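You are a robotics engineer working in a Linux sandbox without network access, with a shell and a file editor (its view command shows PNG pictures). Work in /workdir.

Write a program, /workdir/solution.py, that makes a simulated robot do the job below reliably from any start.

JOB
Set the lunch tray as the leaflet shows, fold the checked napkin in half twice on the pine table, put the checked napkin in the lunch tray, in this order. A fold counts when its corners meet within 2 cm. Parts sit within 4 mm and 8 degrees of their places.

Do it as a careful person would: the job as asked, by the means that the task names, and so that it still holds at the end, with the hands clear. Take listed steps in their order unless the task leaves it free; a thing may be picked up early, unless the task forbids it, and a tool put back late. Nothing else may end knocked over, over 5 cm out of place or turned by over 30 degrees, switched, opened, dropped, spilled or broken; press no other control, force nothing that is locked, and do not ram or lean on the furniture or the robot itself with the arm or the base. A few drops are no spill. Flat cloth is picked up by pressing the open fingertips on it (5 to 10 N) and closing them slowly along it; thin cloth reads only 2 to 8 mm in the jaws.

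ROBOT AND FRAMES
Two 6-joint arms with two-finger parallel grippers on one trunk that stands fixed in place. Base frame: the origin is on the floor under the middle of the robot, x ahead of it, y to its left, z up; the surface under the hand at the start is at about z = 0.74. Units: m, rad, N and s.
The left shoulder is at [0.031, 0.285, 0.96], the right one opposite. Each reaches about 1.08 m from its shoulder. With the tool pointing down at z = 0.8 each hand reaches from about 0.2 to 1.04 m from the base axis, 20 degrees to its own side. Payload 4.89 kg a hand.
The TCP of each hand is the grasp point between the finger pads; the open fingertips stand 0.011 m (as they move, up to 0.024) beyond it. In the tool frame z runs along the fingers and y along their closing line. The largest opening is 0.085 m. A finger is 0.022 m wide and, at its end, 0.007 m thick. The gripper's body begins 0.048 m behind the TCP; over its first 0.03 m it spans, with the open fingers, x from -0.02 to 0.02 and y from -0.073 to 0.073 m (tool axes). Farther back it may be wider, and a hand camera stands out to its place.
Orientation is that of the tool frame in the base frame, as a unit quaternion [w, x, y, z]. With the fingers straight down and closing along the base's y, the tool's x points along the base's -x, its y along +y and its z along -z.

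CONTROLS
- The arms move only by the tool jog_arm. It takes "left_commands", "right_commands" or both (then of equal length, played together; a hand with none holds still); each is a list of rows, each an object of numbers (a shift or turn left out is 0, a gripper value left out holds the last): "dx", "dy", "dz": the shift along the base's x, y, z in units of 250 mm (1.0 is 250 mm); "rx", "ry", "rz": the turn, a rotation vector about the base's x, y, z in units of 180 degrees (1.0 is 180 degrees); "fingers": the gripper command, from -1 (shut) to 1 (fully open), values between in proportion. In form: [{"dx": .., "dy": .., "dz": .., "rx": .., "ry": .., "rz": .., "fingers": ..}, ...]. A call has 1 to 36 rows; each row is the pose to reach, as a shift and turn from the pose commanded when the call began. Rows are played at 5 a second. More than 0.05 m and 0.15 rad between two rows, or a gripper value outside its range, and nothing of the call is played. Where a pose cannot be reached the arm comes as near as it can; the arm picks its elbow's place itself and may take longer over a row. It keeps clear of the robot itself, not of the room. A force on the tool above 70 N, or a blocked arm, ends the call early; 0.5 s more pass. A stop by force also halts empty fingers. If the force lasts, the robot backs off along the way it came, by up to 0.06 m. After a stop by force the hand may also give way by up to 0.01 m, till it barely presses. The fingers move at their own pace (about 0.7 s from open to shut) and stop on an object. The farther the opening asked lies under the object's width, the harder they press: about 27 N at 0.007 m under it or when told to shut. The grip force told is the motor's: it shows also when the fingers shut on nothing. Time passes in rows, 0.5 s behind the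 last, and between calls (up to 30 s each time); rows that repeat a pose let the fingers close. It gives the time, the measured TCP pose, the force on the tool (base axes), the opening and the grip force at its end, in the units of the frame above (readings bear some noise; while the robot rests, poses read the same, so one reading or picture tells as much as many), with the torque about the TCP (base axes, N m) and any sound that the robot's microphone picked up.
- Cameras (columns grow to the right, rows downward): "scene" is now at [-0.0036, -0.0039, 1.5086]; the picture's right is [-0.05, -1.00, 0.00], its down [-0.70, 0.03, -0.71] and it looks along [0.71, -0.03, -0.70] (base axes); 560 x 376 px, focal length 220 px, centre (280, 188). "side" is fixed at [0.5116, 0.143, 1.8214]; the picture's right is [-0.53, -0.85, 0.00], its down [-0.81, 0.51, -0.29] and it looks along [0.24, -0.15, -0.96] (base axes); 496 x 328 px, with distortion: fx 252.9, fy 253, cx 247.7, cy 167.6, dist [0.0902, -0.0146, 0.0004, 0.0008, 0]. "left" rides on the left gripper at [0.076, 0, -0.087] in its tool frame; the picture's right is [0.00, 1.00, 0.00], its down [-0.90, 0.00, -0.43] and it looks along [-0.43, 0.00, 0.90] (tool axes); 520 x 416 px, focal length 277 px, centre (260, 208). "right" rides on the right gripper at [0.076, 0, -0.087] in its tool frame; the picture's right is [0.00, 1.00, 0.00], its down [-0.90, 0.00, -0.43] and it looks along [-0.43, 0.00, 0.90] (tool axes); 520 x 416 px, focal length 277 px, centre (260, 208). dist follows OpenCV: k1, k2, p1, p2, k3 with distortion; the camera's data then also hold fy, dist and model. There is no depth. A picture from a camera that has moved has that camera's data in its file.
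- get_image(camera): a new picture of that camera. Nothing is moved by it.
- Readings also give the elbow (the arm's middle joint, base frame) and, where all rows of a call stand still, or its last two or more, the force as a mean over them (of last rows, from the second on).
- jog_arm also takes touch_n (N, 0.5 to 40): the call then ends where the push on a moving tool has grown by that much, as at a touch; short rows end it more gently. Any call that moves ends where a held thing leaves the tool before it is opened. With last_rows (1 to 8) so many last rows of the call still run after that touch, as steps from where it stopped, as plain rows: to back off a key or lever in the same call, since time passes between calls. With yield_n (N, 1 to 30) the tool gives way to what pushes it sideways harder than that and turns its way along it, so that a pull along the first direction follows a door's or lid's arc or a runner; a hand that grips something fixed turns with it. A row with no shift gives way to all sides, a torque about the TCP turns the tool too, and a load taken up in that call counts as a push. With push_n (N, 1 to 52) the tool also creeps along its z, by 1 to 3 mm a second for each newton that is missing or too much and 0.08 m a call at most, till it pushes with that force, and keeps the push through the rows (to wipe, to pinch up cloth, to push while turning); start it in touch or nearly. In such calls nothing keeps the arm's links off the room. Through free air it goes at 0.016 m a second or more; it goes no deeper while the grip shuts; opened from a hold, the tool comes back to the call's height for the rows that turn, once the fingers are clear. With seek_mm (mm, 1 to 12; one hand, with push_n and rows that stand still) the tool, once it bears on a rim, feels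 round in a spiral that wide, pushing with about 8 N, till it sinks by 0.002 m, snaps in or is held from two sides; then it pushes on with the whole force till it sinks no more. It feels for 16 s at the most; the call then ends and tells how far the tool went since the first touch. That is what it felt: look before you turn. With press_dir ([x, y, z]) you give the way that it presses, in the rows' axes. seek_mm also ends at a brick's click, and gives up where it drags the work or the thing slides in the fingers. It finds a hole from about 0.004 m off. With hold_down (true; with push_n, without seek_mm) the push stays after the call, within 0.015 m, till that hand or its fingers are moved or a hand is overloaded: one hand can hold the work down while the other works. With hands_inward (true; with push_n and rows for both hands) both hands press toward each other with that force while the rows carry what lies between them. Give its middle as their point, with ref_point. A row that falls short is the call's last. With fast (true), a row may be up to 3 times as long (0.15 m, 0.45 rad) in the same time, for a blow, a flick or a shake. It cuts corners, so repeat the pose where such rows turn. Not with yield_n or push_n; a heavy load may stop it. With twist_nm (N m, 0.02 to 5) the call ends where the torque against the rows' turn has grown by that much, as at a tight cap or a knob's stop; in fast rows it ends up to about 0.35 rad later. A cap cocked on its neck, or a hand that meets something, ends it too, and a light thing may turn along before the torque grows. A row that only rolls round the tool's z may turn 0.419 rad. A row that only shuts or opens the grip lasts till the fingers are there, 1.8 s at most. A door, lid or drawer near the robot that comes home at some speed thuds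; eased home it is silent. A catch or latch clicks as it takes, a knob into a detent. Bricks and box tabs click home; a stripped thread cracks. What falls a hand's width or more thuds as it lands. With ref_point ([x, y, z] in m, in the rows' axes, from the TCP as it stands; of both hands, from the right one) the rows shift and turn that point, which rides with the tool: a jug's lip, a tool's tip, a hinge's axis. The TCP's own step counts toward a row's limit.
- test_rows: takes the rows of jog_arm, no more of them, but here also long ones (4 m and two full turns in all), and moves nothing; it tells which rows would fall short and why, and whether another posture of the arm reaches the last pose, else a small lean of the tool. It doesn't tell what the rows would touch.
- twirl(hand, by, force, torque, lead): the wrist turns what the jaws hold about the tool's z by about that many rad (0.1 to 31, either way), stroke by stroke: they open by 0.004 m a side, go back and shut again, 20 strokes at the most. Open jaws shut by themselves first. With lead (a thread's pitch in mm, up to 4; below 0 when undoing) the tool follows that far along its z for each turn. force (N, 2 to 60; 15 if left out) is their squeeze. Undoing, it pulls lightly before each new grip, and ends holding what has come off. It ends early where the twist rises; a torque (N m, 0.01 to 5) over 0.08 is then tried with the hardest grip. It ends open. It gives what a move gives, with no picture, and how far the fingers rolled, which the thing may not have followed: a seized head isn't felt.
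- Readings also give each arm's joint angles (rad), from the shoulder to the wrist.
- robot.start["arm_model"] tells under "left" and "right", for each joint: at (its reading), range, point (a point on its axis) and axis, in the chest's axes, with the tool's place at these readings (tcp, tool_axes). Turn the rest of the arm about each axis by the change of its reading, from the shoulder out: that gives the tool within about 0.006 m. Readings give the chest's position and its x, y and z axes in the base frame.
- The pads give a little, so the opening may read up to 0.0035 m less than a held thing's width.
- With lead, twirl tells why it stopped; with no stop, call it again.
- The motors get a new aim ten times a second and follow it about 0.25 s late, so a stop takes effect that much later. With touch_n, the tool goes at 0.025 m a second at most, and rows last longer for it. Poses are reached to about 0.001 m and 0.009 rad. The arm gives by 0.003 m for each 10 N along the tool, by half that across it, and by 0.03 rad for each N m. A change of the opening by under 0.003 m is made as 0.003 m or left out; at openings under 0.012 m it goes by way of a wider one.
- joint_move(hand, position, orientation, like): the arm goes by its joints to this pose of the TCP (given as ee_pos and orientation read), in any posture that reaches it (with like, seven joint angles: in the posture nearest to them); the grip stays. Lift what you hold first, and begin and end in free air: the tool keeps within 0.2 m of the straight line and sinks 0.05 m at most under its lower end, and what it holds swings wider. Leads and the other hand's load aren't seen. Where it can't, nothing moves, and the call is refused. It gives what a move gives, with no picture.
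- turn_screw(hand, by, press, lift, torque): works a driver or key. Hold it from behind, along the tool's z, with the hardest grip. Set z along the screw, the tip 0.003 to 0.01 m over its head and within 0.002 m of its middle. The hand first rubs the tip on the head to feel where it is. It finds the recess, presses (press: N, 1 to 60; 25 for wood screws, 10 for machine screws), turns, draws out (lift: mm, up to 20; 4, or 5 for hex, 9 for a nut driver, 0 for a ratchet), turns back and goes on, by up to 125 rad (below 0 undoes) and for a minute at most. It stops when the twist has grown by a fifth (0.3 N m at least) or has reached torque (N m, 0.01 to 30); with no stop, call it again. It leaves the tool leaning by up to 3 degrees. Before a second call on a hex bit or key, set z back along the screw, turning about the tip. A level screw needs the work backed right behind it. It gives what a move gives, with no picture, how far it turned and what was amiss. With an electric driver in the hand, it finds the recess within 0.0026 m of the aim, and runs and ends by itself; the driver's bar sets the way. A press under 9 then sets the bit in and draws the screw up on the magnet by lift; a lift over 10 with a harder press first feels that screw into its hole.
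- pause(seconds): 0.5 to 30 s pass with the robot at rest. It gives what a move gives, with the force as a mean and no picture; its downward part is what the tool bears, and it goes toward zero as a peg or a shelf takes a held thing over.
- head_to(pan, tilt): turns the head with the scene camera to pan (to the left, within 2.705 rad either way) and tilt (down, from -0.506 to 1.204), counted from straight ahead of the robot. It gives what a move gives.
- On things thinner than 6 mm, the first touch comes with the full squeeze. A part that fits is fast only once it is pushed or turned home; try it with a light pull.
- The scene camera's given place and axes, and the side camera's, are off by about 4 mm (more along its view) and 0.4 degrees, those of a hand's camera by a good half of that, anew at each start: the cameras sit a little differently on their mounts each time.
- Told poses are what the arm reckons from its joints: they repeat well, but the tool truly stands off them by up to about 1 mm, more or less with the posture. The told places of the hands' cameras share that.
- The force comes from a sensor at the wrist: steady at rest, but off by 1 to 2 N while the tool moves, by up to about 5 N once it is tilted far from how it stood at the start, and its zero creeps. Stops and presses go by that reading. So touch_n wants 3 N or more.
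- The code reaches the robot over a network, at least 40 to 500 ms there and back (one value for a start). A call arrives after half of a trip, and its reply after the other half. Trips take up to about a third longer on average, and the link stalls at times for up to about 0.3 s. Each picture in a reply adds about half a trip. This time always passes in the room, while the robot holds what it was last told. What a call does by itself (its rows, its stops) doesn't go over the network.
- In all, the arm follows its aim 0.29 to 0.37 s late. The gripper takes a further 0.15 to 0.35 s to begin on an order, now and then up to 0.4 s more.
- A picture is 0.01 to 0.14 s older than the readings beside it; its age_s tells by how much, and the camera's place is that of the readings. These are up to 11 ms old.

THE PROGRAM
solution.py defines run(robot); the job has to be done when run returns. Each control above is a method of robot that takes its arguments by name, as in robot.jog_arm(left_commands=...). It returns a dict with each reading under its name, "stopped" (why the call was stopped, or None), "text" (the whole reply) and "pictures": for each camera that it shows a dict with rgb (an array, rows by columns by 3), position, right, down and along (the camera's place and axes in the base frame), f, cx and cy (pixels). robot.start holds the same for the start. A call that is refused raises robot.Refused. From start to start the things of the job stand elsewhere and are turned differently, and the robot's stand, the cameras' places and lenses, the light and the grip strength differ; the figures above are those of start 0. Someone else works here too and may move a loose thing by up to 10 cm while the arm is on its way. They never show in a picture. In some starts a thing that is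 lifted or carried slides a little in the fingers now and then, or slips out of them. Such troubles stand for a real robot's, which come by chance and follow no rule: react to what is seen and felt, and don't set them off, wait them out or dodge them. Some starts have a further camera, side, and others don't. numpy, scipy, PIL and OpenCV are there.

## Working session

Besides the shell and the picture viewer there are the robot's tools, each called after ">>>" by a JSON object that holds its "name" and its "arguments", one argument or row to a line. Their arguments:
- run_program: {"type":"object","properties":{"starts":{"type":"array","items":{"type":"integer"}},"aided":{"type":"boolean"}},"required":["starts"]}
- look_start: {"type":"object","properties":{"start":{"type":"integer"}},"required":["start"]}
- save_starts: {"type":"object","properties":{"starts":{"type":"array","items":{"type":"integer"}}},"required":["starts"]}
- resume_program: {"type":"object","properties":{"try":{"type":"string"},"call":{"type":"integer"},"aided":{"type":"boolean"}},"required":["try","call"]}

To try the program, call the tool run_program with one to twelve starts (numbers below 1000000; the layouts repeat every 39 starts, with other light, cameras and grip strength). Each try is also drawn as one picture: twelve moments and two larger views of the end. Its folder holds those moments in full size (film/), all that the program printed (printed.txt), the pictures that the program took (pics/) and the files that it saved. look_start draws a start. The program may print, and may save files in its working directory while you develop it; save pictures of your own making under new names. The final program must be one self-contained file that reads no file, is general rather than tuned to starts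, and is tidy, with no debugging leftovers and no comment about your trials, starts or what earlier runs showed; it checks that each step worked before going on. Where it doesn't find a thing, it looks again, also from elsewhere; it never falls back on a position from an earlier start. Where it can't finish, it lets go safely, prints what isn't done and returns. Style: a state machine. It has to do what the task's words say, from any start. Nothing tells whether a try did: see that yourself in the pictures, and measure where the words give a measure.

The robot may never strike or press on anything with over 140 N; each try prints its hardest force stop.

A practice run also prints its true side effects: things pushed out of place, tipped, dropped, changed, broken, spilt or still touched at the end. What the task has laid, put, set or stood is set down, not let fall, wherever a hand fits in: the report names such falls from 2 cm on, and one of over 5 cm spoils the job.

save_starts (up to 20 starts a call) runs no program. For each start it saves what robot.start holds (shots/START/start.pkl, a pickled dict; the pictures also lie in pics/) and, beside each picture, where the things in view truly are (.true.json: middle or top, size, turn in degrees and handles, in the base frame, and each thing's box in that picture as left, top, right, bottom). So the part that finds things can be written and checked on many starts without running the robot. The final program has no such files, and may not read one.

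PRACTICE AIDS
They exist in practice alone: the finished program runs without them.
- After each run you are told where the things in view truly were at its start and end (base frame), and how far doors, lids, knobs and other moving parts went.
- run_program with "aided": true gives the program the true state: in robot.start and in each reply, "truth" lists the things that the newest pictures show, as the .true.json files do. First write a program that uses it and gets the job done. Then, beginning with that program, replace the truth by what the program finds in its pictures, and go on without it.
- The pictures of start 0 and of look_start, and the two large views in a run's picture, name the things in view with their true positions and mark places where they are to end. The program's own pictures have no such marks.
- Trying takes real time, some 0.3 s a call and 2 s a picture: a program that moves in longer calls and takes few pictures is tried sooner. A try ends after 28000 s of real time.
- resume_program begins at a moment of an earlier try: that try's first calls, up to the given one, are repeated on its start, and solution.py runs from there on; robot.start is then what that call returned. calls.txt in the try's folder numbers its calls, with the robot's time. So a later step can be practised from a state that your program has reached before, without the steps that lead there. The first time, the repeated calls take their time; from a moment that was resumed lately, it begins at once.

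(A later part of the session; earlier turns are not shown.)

```bash
cd /workdir && ls && wc -l src/*.py && cat src/a_head.py src/c_move.py
```

```text
dev
mk.sh
pics
runs
shots
solution.py
src
start0
tmp
tools_truth.py
   95 src/a_head.py
  459 src/b_see.py
  195 src/c_move.py
  398 src/d_job.py
  226 src/e_cloth.py
   10 src/f_run.py
 1383 total
"""Set the lunch tray, fold the checked napkin twice and put it in the tray.

The right hand stands the six parts in their pockets.  Both hands then fold the
napkin and carry it over.  Everything is found with the right hand's camera.
"""
from collections import Counter
from contextlib import suppress
from dataclasses import dataclass
from enum import Enum, auto

import cv2
import numpy as np
from scipy.optimize import least_squares
from scipy.spatial.transform import Rotation

X, Y, Z = np.eye(3)
HANDS = ("left", "right")
SIDE = {"left": 1, "right": -1}

TABLE = 0.74            # height of the pine table
FULL_GAP = 0.085        # largest opening of a gripper
CAMERA_AT = np.array([0.076, 0.0, -0.087])          # hand camera in the tool frame
CAMERA_AXES = np.array([[0.0, -0.9027, -0.4303], [1.0, 0.0, 0.0], [0.0, -0.4303, 0.9027]])

# The tray in its own frame: x away from the robot, origin under its middle.
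TRAY_HALF = np.array([0.1385, 0.1297])
TRAY_FLOOR = 0.006
TRAY_WALL = 0.024
TRAY_TOP = 0.0277
TRAY_INNER = (0.0688, -0.0777)                      # inner edges of the two pocket blocks
NAPKIN_PLACE = np.array([-0.031, 0.022])          # the middle of the large compartment
NAPKIN_SIDE = 0.322


class Unfinished(Exception):
    """The job cannot go on."""


@dataclass(frozen=True)
class Part:
    """A round part and the pocket that the leaflet gives it."""
    name: str
    radius: float
    height: float
    colour: str
    rim: tuple          # height and radius of the circle that shows best from above
    grip: tuple         # height and width at which it is held
    pocket: tuple       # x, y and radius in the tray's frame
    bands: tuple        # its side, from the foot up: each band's upper end, the radius there and its colour


PARTS = (
    Part("olive jar", 0.0205, 0.052, "red", (0.052, 0.0201), (0.041, 0.041), (0.1041, 0.0942, 0.0215),
         ((0.005, 0.0205, None), (0.04, 0.0205, "green"), (0.052, 0.0205, "red"))),
    Part("tiramisu jar", 0.0235, 0.062, "white", (0.062, 0.0232), (0.043, 0.047), (0.1041, 0.0332, 0.0245),
         ((0.015, 0.0235, "walnut"), (0.027, 0.0235, "pale"), (0.039, 0.0235, "walnut"), (0.062, 0.0235, "pale"))),
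    Part("small glass", 0.026, 0.075, "clear", (0.075, 0.0248), (0.053, 0.051), (0.1041, -0.0308, 0.027),
         ((0.008, 0.0255, None), (0.045, 0.0255, "clear"), (0.075, 0.0255, None))),
    Part("lemonade bottle", 0.024, 0.138, "green", (0.138, 0.013), (0.116, 0.029), (0.1041, -0.0928, 0.025),
         ((0.034, 0.024, "green"), (0.078, 0.024, "pale"), (0.112, 0.013, "green"), (0.138, 0.012, None))),
    Part("salt cellar", 0.015, 0.056, "white", (0.048, 0.0141), (0.041, 0.030), (0.005, -0.1038, 0.0161),
         ((0.025, 0.015, "white"), (0.048, 0.0141, "white"), (0.056, 0.006, None))),
    Part("pepper pot", 0.015, 0.056, "black", (0.048, 0.0141), (0.041, 0.030), (-0.075, -0.1038, 0.0161),
         ((0.025, 0.015, "black"), (0.048, 0.0141, "black"), (0.056, 0.006, None))),
)


# ---------------------------------------------------------------- geometry

def turn(axis, angle):
    return Rotation.from_rotvec(axis * angle).as_matrix()


def heading(angle):
    return np.array([np.cos(angle), np.sin(angle), 0.0])


def at_height(point, height):
    """The point straight over or under `point` at this height above the table."""
    return np.array([point[0], point[1], TABLE + height])


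def circle(count):
    angles = np.arange(count) * 2 * np.pi / count
    return np.column_stack([np.cos(angles), np.sin(angles), np.zeros(count)])


def robust_solve(matrix, values, scale, weights=1.0):
    """Least squares that ignores outliers; gives the solution and the residuals."""
    residual = values
    for width in (4, 4, 2, 2, 1, 1, 1):
        root = np.sqrt(weights) / (1 + (residual / (width * scale)) ** 2)
        solution = np.linalg.lstsq(matrix * root[:, None], values * root, rcond=None)[0]
        residual = values - matrix @ solution
    return solution, residual


# ------------------------------------------------------------------ motion
#
# A pose is (x, y, z, yaw, tilt, lean).  With all angles 0 the fingers point down
# and the hand's camera is on the far side.  Tilt swings the fingers towards the
# camera's side, lean swings them along their closing line.  Yaw stays within one
# turn from the arm's plane, as the wrist does, so poses can be mixed in proportion.

FINGERS_DOWN = np.diag([1.0, -1.0, -1.0])
FINGERTIP = np.array([0, 0, 0.024])     # the tips of nearly shut fingers, in the tool frame


def axes_of(pose):
    return Rotation.from_euler("ZYX", pose[..., 3:] * [1, -1, 1]).as_matrix() @ FINGERS_DOWN


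def pose_with(offset, point, yaw, tilt=0.0, lean=0.0):
    """The pose that brings the tool-frame point `offset` to `point`."""
    pose = np.r_[point, yaw, tilt, lean]
    pose[:3] -= axes_of(pose) @ offset
    return pose


def shifted(pose, shift):
    return np.r_[pose[:3] + shift, pose[3:]]


def wrist_of(hand, pose):
    """The wrist's centre as seen from the shoulder, and the heading of the arm's plane."""
    wrist = pose[:3] - 0.242 * axes_of(pose)[:, 2] - [0.06, 0.42 * SIDE[hand], 0.96]
    aside = np.arcsin(min(1.0, 0.134 / np.hypot(wrist[0], wrist[1])))
    return wrist, np.arctan2(wrist[1], wrist[0]) + SIDE[hand] * aside


def within_turn(hand, pose):
    """The same pose with its yaw within one turn from the arm's plane."""
    plane = wrist_of(hand, pose)[1]
    return np.r_[pose[:3], plane + (pose[3] - plane) % (2 * np.pi), pose[4:]]


def spare_reach(hand, pose):
    """How much stretch the arm has left in this pose; below 0 it is out of reach."""
    wrist, plane = wrist_of(hand, pose)
    axes = axes_of(pose)
    link = np.cross(axes[:, 2], heading(plane + np.pi / 2))
    link /= np.linalg.norm(link)
    joint = wrist - 0.1 * link
    roll = np.arctan2(np.cross(link, axes[:, 0]) @ axes[:, 2], -link @ axes[:, 0])
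    return min(0.8169 - np.hypot(joint @ heading(plane), joint[2]), (3.05 - abs(roll)) * 0.2)


def lifting_reach(pose):
    """The right arm's spare reach in this pose and on lifting a part from it."""
    return min(spare_reach("right", shifted(pose, rise * Z)) for rise in (0, 0.07))


def camera_over(point, height, roll=0.3, tilt=0.45):
    """The right hand's pose with its camera here, rolled so far from the arm's plane."""
    pose = pose_with(CAMERA_AT, at_height(point, height), roll, tilt)
    for _ in range(4):
        pose = pose_with(CAMERA_AT, at_height(point, height), wrist_of("right", pose)[1] + roll, tilt)
    return pose


def sighting(target, height):
    """The right hand's pose that shows this point clear of the fingers, from as near overhead as it reaches."""
    towards = heading(np.arctan2(target[1] + 0.42, target[0] - 0.06))
    for back in np.arange(0.04, 0.6, 0.02):
        pose = camera_over(target[:2] - back * towards[:2], height, 0.3, 0.22 + np.arctan(back / height))
        if spare_reach("right", pose) > 0.02:
            break
    return pose


def within_reach(hand, start, goal):
    """A way between two poses, drawn in towards the arm as far as the turn of the hand asks for."""
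    home = np.array([0.45, 0.2 * SIDE[hand]])
    for share in np.arange(0, 1, 0.05):
        way = [np.r_[pose[:2] + share * (home - pose[:2]), pose[2:]] for pose in (start, goal)]
        if all(spare_reach(hand, pose) > 0.008 for pose in np.linspace(*way, 16)):
            return [start, *way, goal] if share else way
    return [start, goal]


def pair(centre, direction, half, height, lean=0.0, alike=False):
    """Both hands' poses, side by side with their fingertips `half` to either side of `centre`.

    The fingers close along `direction` and lean that way; where an arm's reach asks for it they
    also swing away from its shoulder.  The cameras are on the outer sides, or both on the right if `alike`.
    """
    poses = {}
    for hand in HANDS:
        tip = at_height(centre, height) + SIDE[hand] * half * heading(direction + np.pi / 2)
        sense = 1 if alike or hand == "right" else -1
        yaw = direction + np.pi + sense * np.pi / 2
        away = heading(wrist_of(hand, pose_with(FINGERTIP, tip, yaw, 0, sense * lean))[1] - yaw)
        options = [pose_with(FINGERTIP, tip, yaw, swing * away[0], sense * lean + swing * away[1])
                   for swing in np.arange(0, 0.81, 0.02)]
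        poses[hand] = next((pose for pose in options if spare_reach(hand, pose) > 0.012), options[0])
    return poses


def clearance(poses, gap, obstacles):
    """The least distance from the hand in these poses, taken as balls, to upright (foot, radius, height) things."""
    balls = [(0, 0, -0.09, 0.042), (0, 0, -0.14, 0.045), (*CAMERA_AT, 0.025)]
    for side in (1, -1):
        balls += [(0, side * (gap / 2 + 0.004), 0.012, 0.012), (0, side * (gap / 2 + 0.012), -0.02, 0.015),
                  (0, side * (gap / 4 + 0.032), -0.058, 0.02)]
    balls, poses = np.array(balls), np.array(poses)
    centres = poses[:, None, :3] + balls[:, :3] @ axes_of(poses).transpose(0, 2, 1)
    least = 1.0
    for foot, radius, height in obstacles:
        beside = np.maximum(np.linalg.norm(centres[..., :2] - foot[:2], axis=-1) - radius, 0)
        over = np.maximum(centres[..., 2] - foot[2] - height, 0)
        least = min(least, (np.hypot(beside, over) - balls[:, 3]).min())
    return least


class Arms:
    """Plays paths of poses and keeps the latest readings."""

    def __init__(self, robot):
        self.robot = robot
        self.reading = robot.start
        self.aim = {}
        self.take_bearings()

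    def take_bearings(self):
        """Count the following moves from where the hands stand; they have to be at rest in free air."""
        self.aim = {hand: self.measured(hand) for hand in HANDS}

    def measured(self, hand):
        w, x, y, z = self.reading[hand + "_orientation"]
        yaw, pitch, lean = Rotation.from_matrix(
            Rotation.from_quat([x, y, z, w]).as_matrix() @ FINGERS_DOWN).as_euler("ZYX")
        return within_turn(hand, np.r_[self.reading[hand + "_ee_pos"], yaw, -pitch, lean])

    def gap(self, hand):
        return self.reading[hand + "_finger_gap"]

    def play(self, paths, gaps=None, **options):
        """Play one pose a row for each hand; False if that was stopped or fell short."""
        length = len(next(iter(paths.values())))
        gaps = gaps if isinstance(gaps, list) else [gaps] * length
        for first in range(0, length, 36):
            rows = slice(first, first + 36)
            commands = {hand + "_commands": [self.row(hand, pose, gap) for pose, gap in zip(path[rows], gaps[rows])]
                        for hand, path in paths.items()}
            self.reading = self.robot.jog_arm(**commands, **options)
            arrived = not self.reading["stopped"]
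            for hand, path in paths.items():
                self.aim[hand] = np.array(path[rows][-1])
                miss = np.abs(self.measured(hand) - self.aim[hand])
                short = miss[:3].max() > 0.009 or miss[3:].max() > 0.05
                if short or self.reading["stopped"] or "push_n" in options:
                    self.aim[hand] = self.measured(hand)
                arrived = arrived and ("push_n" in options or not short)
            if any(cause in (self.reading["stopped"] or "") for cause in ("passed its limit", "blocked")):
                raise Unfinished("an arm has run into something")
            if not arrived:
                return False
        return True

    def row(self, hand, pose, gap):
        shift = (pose[:3] - self.aim[hand][:3]) / 0.25
        twist = Rotation.from_matrix(axes_of(pose) @ axes_of(self.aim[hand]).T).as_rotvec() / np.pi
        row = dict(zip(("dx", "dy", "dz", "rx", "ry", "rz"), map(float, np.r_[shift, twist])))
        if gap is not None:
            row["fingers"] = float(np.clip(2 * gap / FULL_GAP - 1, -1, 1))
        return row

    def can_reach(self, hand, poses):
        rows = [self.row(hand, pose, None) for pose in poses]
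        return "would fall short" not in self.robot.test_rows(**{hand + "_commands": rows})["text"]

    def move(self, ways, gap=None, step=0.04, **options):
        """Go through each hand's list of poses together, at most `step` a row, and come to rest."""
        paths = {hand: [self.aim[hand]] for hand in ways}
        for goals in zip(*ways.values()):
            legs = {hand: (paths[hand][-1], goal) for hand, goal in zip(ways, goals)}
            count = max(max(np.linalg.norm((end - start)[:3]) / step, np.abs(end - start)[3:].sum() / 0.14)
                        for start, end in legs.values())
            for hand, (start, end) in legs.items():
                paths[hand] += list(np.linspace(start, end, int(count + 0.999) + 1)[1:])
        return self.play({hand: path[1:] + path[-1:] for hand, path in paths.items()}, gap, **options)

    def nudge(self, hands, shift, gap=None, step=0.04, **options):
        return self.move({hand: [shifted(self.aim[hand], shift)] for hand in hands}, gap, step, **options)

    def fingers(self, hands, gap, rows=3):
        return self.play({hand: [self.aim[hand]] * rows for hand in hands}, gap)

    def together(self, pairs, gap=None, step=0.04, **options):
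        return self.move({hand: [poses[hand] for poses in pairs] for hand in HANDS}, gap, step, **options)
```

```bash
cd /workdir && cat src/d_job.py src/f_run.py
```

```text
# --------------------------------------------------------------------- job

class State(Enum):
    SURVEY = auto()
    NEXT_PART = auto()
    FIND_PART = auto()
    RAISE_PART = auto()
    PICK_PART = auto()
    SEAT_PART = auto()
    PUT_BACK = auto()
    CHECK_PART = auto()
    CHECK_TRAY = auto()
    FIND_NAPKIN = auto()
    DRAW_NAPKIN = auto()
    FIRST_FOLD = auto()
    SECOND_FOLD = auto()
    TURN_NAPKIN = auto()
    CARRY_NAPKIN = auto()
    CHECK_NAPKIN = auto()
    DONE = auto()


RIGHT = ("right",)
PAD = np.array([0, 0, 0.012])           # the point between the pads that lies on a held part's axis
LEFT_PARKED = np.array([0.45, 0.52, 1.08, np.pi, 0, 0])
VANTAGES = ((0.62, -0.25), (0.82, -0.42), (0.62, 0.02), (0.8, -0.12), (0.55, -0.5), (0.68, 0.2))
PINCH_HALF = NAPKIN_SIDE / 2 - 0.018    # half the spacing of the hands on the flat napkin
GRIP_HALF = 0.057                       # and on the folded one
MIDLINE_SKEW = 0.016                    # the napkin is not cut quite square
OVERHANG = 0.012                        # how far the once folded napkin is laid over the table's edge
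LEAN = 0.7                              # the lean of the fingers that take it there


class Job:
    """The state machine: each state is a method that returns the next state."""

    def __init__(self, robot):
        self.robot = robot
        self.arms = Arms(robot)
        self.visits = Counter()
        self.pine = None                # the table's colour
        self.mount = np.zeros(6)        # the camera's error on its mount
        self.edge = None                # x of the table's near edge
        self.tray = None
        self.feet = {}                  # where each part was last seen standing
        self.seated = []
        self.tray_checked = False
        self.part = None                # the part in work
        self.fallen = None              # where it lies and the heading of its top, if it has fallen over
        self.pick_pose = self.seat_pose = self.foot_in_view = None
        self.sheet = None               # the napkin as last seen
        self.expected = None            # where to look for it next
        self.folds = 0
        self.napkin_turned = self.napkin_placed = False

    def run(self):
        state = State.SURVEY
        while state is not State.DONE:
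            self.visits[state, self.part] += 1
            if self.visits[state, self.part] > 12:
                raise Unfinished(f"the step {state.name} keeps failing")
            state = getattr(self, state.name.lower())()

    def undone(self):
        steps = [f"stand the {part.name} in its pocket" for part in self.empty_pockets()]
        steps += ["fold the napkin twice"] * (self.folds != 2)
        return steps + ["put the napkin in the tray"] * (not self.napkin_placed)

    def give_up(self):
        """Set down whatever the hands hold and lift them clear."""
        if self.part is not None and self.pick_pose is not None and self.holds_part():
            self.put_back()
        hands = [hand for hand in HANDS if self.arms.gap(hand) < 0.015]
        if hands:
            inward = self.edge + 0.15 - min(self.arms.aim[hand][0] for hand in hands)
            if inward > 0:
                self.arms.nudge(hands, inward * X + 0.05 * Z, step=0.015)
            drop = min(self.arms.aim[hand][2] for hand in hands) - TABLE - 0.04
            self.arms.nudge(hands, -max(drop, 0) * Z, step=0.005, touch_n=5)
            self.arms.fingers(hands, 0.03)
        for hand in HANDS:
            self.arms.nudge((hand,), max(TABLE + 0.22 - self.arms.aim[hand][2], 0) * Z, step=0.02)

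    # ---- looking

    def look(self):
        picture = self.robot.get_image(camera="right")["pictures"]["right"]
        if self.pine is None:
            self.pine = pine_colour(picture)
        return View(picture, self.arms.gap("right"), self.pine, self.mount)

    def look_from(self, pose):
        self.travel(pose, FULL_GAP)
        return self.look()

    def travel(self, goal, gap=None, hand="right", height=0.185):
        """Take a hand to a pose, above all that stands on the table."""
        start = self.arms.aim[hand]
        way = self.skirting_leaflet(*(shifted(pose, max(TABLE + height - pose[2], 0) * Z) for pose in (start, goal)))
        middle = len(way) // 2
        way[middle - 1:middle + 1] = within_reach(hand, *way[middle - 1:middle + 1])
        arrived = self.arms.move({hand: [pose for pose in way if spare_reach(hand, pose) > 0.003] + [goal]}, gap)
        if not self.arms.reading["stopped"] and np.abs(self.arms.aim[hand] - goal).max() > 0.1:
            raise Unfinished(f"the {hand} arm cannot follow its way")
        return arrived

    def skirting_leaflet(self, start, goal):
        """A way between two poses that keeps out of the room behind the tray."""
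        way = [start, goal]
        if self.tray is not None and max(start[1], goal[1]) > self.tray.centre[1] - TRAY_HALF[1]:
            way[1:1] = [shifted(pose, min(self.tray.centre[0] + 0.105 - pose[0], 0) * X) for pose in way]
        return way

    def empty_pockets(self):
        return [part for part in PARTS if part not in self.seated]

    def obstacles(self):
        """All the parts but the one in work, as (foot, radius, height)."""
        return [(foot, part.radius, part.height) for part, foot in self.feet.items() if part != self.part]

    def find_tray(self, poses):
        """Look for the tray from these poses, then from one vantage after another; gives the view."""
        for pose in poses + [camera_over(point, 0.5) for point in VANTAGES]:
            view = self.look_from(pose)
            tray = search_tray(view, self.empty_pockets())
            if tray is not None:
                self.tray = tray
                self.feet.update({part: tray.point(part.pocket, TRAY_FLOOR) for part in self.seated})
                return view
        raise Unfinished("the lunch tray was not found")

    def update_tray(self):
        return self.find_tray([sighting(self.tray.point((0.03, 0)), 0.42)])

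    def vacant(self, views, grid):
        """The cells of the grid that lie on the table or the tray, apart from the seated parts."""
        allowed = table_region(views, grid)
        for part in self.seated:
            allowed &= np.linalg.norm(grid.xy - self.feet[part][:2], axis=2) > part.radius + 0.01
        return allowed

    def locate_parts(self, views, parts):
        """Note where these parts stand, on the table or in the tray; gives those that do not show."""
        grid = Grid((0.4, -0.72), (1.2, 0.45), 0.002)
        allowed = self.vacant(views, grid)
        for part in parts:
            self.feet.pop(part, None)
            foot = search_part(views, part, grid, self.tray, allowed)
            if foot is not None:
                self.feet[part] = foot
        return [part for part in parts if part not in self.feet]

    # ---- setting the tray

    def survey(self):
        """Find the tray, calibrate the camera on it and find the parts."""
        self.arms.move({"left": [LEFT_PARKED]}, FULL_GAP)
        views = [self.find_tray([camera_over((0.52, -0.25), 0.5, np.pi, 0)])]
        for offset, height, roll, tilt in (((-0.2, -0.04), 0.34, np.pi, 0), ((-0.08, -0.1), 0.36, 1.5, 0.45),
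                                           ((-0.16, -0.04), 0.42, 0.25, 0.45), ((-0.02, -0.2), 0.42, 0.25, 0.45)):
            views.append(self.look_from(camera_over(self.tray.point(offset), height, roll, tilt)))
        self.mount, self.tray = calibrate(views, self.tray)
        self.edge = near_edge(views)
        missing = self.locate_parts(views, PARTS)
        for point in VANTAGES:
            if missing:
                views.append(self.look_from(camera_over(point, 0.42)))
                missing = self.locate_parts(views, missing)
        return State.NEXT_PART

    def next_part(self):
        self.part = next(iter(self.empty_pockets()), None)
        if self.part is not None:
            return State.PICK_PART if self.part in self.feet else State.FIND_PART
        if not self.tray_checked:
            return State.CHECK_TRAY
        return State.DONE if self.napkin_placed else State.FIND_NAPKIN

    def find_part(self):
        """Look for the part in work, upright or fallen, from one vantage after another."""
        def fallen_near(point, reach, view):
            grid = Grid.around(point, reach, 0.002)
            return search_fallen(view, self.part, grid, self.tray, self.vacant([view], grid))

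        last = self.feet.get(self.part, self.arms.aim["right"])
        views = []
        for point in (last[:2] - [0.06, 0], *VANTAGES):
            views.append(self.look_from(camera_over(point, 0.4)))
            self.fallen = fallen_near(point, 0.22, views[-1])
            if self.fallen:
                place, direction = self.fallen
                self.fallen = fallen_near(place, 0.1, self.look_from(sighting(place - 0.07 * heading(direction), 0.3)))
            if self.fallen:
                return State.RAISE_PART
            if not self.locate_parts(views, [self.part]):
                return State.PICK_PART
        raise Unfinished(f"the {self.part.name} was not found")

    def rating(self, pose, gap, room=0.02):
        """How good a pose is for holding a part: within reach, and with up to `room` round the hand."""
        return min(clearance([pose], gap, self.obstacles()), room) + 10 * min(lifting_reach(pose) - 0.01, 0)

    def standing_pose(self, hold, tilt, gap):
        """The pose that stands a part, held at this height, on the roomiest spot along the table's edge.

        The hand lies nearly level: its wrist has to be beyond the edge and its fingers turned away from the forearm.
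        """
        poses = [pose_with(PAD, at_height((self.edge + 0.06, y), hold), yaw, tilt)
                 for y in self.tray.centre[1] + np.arange(-0.3, 0.11, 0.025) for yaw in np.arange(0, 0.76, 0.25)]
        for pose in sorted(poses, key=lambda pose: -min(self.rating(pose, 0, 0.06), self.rating(pose, gap, 0.06))):
            if (pose[3] > wrist_of("right", pose)[1] + 0.3
                    and self.arms.can_reach("right", [shifted(pose, rise * Z) for rise in (0.18, -0.025)])):
                return pose
        raise Unfinished(f"there is no spot to stand the {self.part.name} on")

    def raise_part(self):
        """Grip the fallen part across its side, turn it upright and stand it on the table."""
        part, (place, direction) = self.part, self.fallen
        hold, width, tilt = min(part.height / 2, 0.05), 2 * part.radius, -0.42
        point = place + (hold - part.height / 2) * heading(direction) + max(part.radius, 0.019) * Z
        grasp = max((within_turn("right", pose_with(PAD, point, direction + skew, tilt))
                     for skew in (0, 0.06, -0.06, 0.12, -0.12)), key=lambda pose: min(spare_reach("right", pose), 0.004))
        stand = self.standing_pose(hold, tilt + np.pi / 2, width + 0.02)
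        self.travel(shifted(grasp, 0.05 * Z), width + 0.02)
        if self.arms.move({"right": [grasp]}, step=0.008, touch_n=6):
            self.arms.fingers(RIGHT, 0.0)
        if self.holds(width):
            self.travel(shifted(stand, 0.015 * Z), height=0.21)
        if not self.holds(width):
            self.arms.fingers(RIGHT, width + 0.02)
            return self.lost_part()
        self.lower_part(0.028)
        self.release_part()
        self.feet[part] = at_height(stand[:3] + axes_of(stand) @ PAD, 0)
        return State.PICK_PART

    def hold_pose(self, foot, tilt, gap):
        """The pose that holds the upright part at this place with most room round the hand."""
        plane = wrist_of("right", camera_over(foot, 0.15))[1]
        poses = [pose_with(PAD, foot + self.part.grip[0] * Z, plane + roll, tilt) for roll in np.arange(0.2, 2.8, 0.1)]
        return max(poses, key=lambda pose: self.rating(pose, gap) - 0.003 * pose[3])

    def pick_part(self):
        """Hover over the part, look, go down round it, look again and grip."""
        part, foot = self.part, self.feet[self.part]
        opening = 2 * part.radius + 0.022 if part.colour != "green" else part.grip[1] + 0.024
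        for tilt in (0.45, 0.55, 0.65, 0.75):
            grasp = self.hold_pose(foot, tilt, opening)
            self.seat_pose = self.hold_pose(self.tray.point(part.pocket, TRAY_FLOOR), tilt, part.grip[1] + 0.009)
            if min(lifting_reach(grasp), lifting_reach(self.seat_pose)) > 0.008:
                break
        drop = (part.height - part.grip[0] + 0.028) * Z
        self.travel(shifted(grasp, drop), opening)
        view = self.look()
        seen = search_part([view], part, Grid.around(foot, 0.13, 0.0015), self.tray)
        if seen is None:
            return State.FIND_PART
        self.feet[part] = measure_part(view, part, seen)[0]
        if np.linalg.norm(self.feet[part] - foot) > 0.009:
            return State.PICK_PART
        if np.linalg.norm(self.feet[part] - self.tray.point(part.pocket, TRAY_FLOOR)) < 0.004:
            self.seated.append(part)
            return State.NEXT_PART
        self.pick_pose = shifted(grasp, self.feet[part] - foot)
        arrived = self.arms.move({"right": [shifted(self.pick_pose, drop - 0.005 * Z), self.pick_pose]},
                                 step=0.008, touch_n=6)
        view = self.look()
        foot, swell, agreeing = measure_part(view, part, self.feet[part])
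        if not arrived or agreeing < 0.45 or abs(swell) > 0.001:
            self.arms.nudge(RIGHT, 0.08 * Z, step=0.02)
            return State.FIND_PART
        self.foot_in_view = (foot - view.origin) @ view.axes
        self.arms.fingers(RIGHT, 0.0)
        if not self.holds_part():
            self.arms.fingers(RIGHT, opening)
            return State.FIND_PART
        return State.SEAT_PART

    def holds(self, width):
        return abs(self.arms.gap("right") - width) < 0.005

    def holds_part(self):
        return self.holds(self.part.grip[1])

    def held_foot(self, view):
        """Where the held part's foot is: as gripped, and centred by the fingers."""
        expected = view.origin + view.axes @ self.foot_in_view
        foot, _, agreeing = measure_part(view, self.part, expected)
        across = view.axes[:, 0]
        return expected + across * ((foot - expected) @ across if agreeing > 0.25 else 0)

    def carry(self, goal):
        """Take the held part to a pose, low over the table, and round rather than over what is in the way."""
        start, obstacles = self.arms.aim["right"], self.obstacles()
        known = np.array([start[:2], goal[:2]] + [foot[:2] for foot, _, _ in obstacles])
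        turnings = Grid(known.min(axis=0), known.max(axis=0) + 0.001, 0.04).xy.reshape(-1, 2)
        turnings = sorted([start[:2], *turnings], key=lambda xy: np.linalg.norm(known[:2] - xy, axis=1).sum())

        def ways(height):
            first, last = (np.r_[pose[:2], TABLE + height + self.part.grip[0] + 0.011, pose[3:]] for pose in (start, goal))
            for turning in turnings:
                for turned in (0.5, 0, 1):
                    middle = np.r_[turning, (first + turned * (last - first))[2:]]
                    yield self.skirting_leaflet(first, middle) + self.skirting_leaflet(middle, last)[1:]

        def free(way, height):
            poses = np.vstack([np.linspace(a, b, int(np.abs((b - a) * [1, 1, 1, 0.1, 0.1, 0.1]).max() / 0.012) + 2)
                               for a, b in zip(way, way[1:])])
            return (all(foot[2] + tall + 0.012 < TABLE + height
                        or np.linalg.norm(poses[:, :2] - foot[:2], axis=1).min() > radius + self.part.radius + 0.015
                        for foot, radius, tall in obstacles)
                    and clearance(poses, self.part.grip[1], obstacles) > 0.012
                    and min(spare_reach("right", pose) for pose in poses[::3]) > 0.002)

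        way = next((way for height in (0.043, 0.075, 0.095, 0.16) for way in ways(height) if free(way, height)),
                   next(ways(0.16)))
        return self.arms.move({"right": way}, step=0.025)

    def lower_part(self, depth):
        """Lower the held part till it bears on something."""
        self.arms.nudge(RIGHT, -depth * Z, step=0.0017, touch_n=4)

    def release_part(self):
        self.arms.fingers(RIGHT, self.arms.gap("right") + 0.009)
        self.arms.nudge(RIGHT, (self.part.height - self.part.grip[0] + 0.03) * Z, step=0.015)

    def seat_part(self):
        """Carry the part to just before its pocket, sight both, and lower it in."""
        part = self.part
        self.carry(shifted(self.seat_pose, -0.055 * heading(self.seat_pose[3])))
        if not self.holds_part():
            return self.lost_part()
        view = self.look()
        foot = self.held_foot(view)
        for other, place in {**self.feet, part: foot}.items():
            view.hide(other, place)
        tray, agreeing = self.tray.fitted(view, self.empty_pockets())
        if agreeing < 0.6:
            return State.PUT_BACK
        self.tray = tray
        mouth = tray.point(part.pocket, TRAY_TOP)
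        shift = mouth + 0.014 * Z - foot
        self.arms.move({"right": [shifted(self.arms.aim["right"], shift * [1, 1, k]) for k in (0, 1)]}, step=0.025)
        if not self.holds_part():
            return self.lost_part()
        level = shifted(self.arms.aim["right"], mouth - self.held_foot(self.look()))
        rise = 0.011
        for offset in np.vstack([np.zeros(3), 0.0015 * circle(6), 0.003 * circle(12)]):
            self.arms.move({"right": [shifted(level, offset + rise * Z)]}, step=0.003)
            self.lower_part(rise + 0.027)
            rise = self.arms.aim["right"][2] - level[2] + 0.004
            if not self.holds_part():
                return self.lost_part()
            if rise < -0.002:
                self.release_part()
                return State.CHECK_PART
            self.arms.nudge(RIGHT, 0.004 * Z)
        return State.PUT_BACK

    def lost_part(self):
        """The part has slipped out: look for it where the hand is."""
        self.feet[self.part] = at_height(self.arms.aim["right"], 0)
        self.arms.nudge(RIGHT, 0.05 * Z, step=0.015)
        return State.FIND_PART

    def put_back(self):
        """Stand the part where it was picked up and look for the tray anew."""
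        self.carry(self.pick_pose)
        self.arms.move({"right": [shifted(self.pick_pose, 0.015 * Z)]}, step=0.015)
        if not self.holds_part():
            return self.lost_part()
        self.lower_part(0.022)
        self.release_part()
        self.update_tray()
        return State.PICK_PART

    def in_pocket(self, view, part, within):
        place = self.tray.point(part.pocket, TRAY_FLOOR)
        foot, swell, agreeing = measure_part(view, part, place)
        return agreeing > 0.35 and np.linalg.norm(foot - place) < within and abs(swell) < 0.09 * part.rim[1]

    def check_part(self):
        """See that the part stands on the floor of its pocket."""
        self.feet[self.part] = self.tray.point(self.part.pocket, TRAY_FLOOR)
        if not self.in_pocket(self.look(), self.part, 0.0035):
            return State.FIND_PART
        self.seated.append(self.part)
        return State.NEXT_PART

    def check_tray(self):
        """See that all the parts are still in their pockets."""
        view = self.update_tray()
        self.seated = [part for part in PARTS if self.in_pocket(view, part, 0.006)]
        self.tray_checked = True
        return State.NEXT_PART



def run(robot):
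    job = Job(robot)
    try:
        job.run()
    except (Unfinished, robot.Refused) as trouble:
        print(f"Stopped: {trouble}.  Not done: {'; '.join(job.undone())}.")
        with suppress(Unfinished, robot.Refused):
            job.give_up()
```

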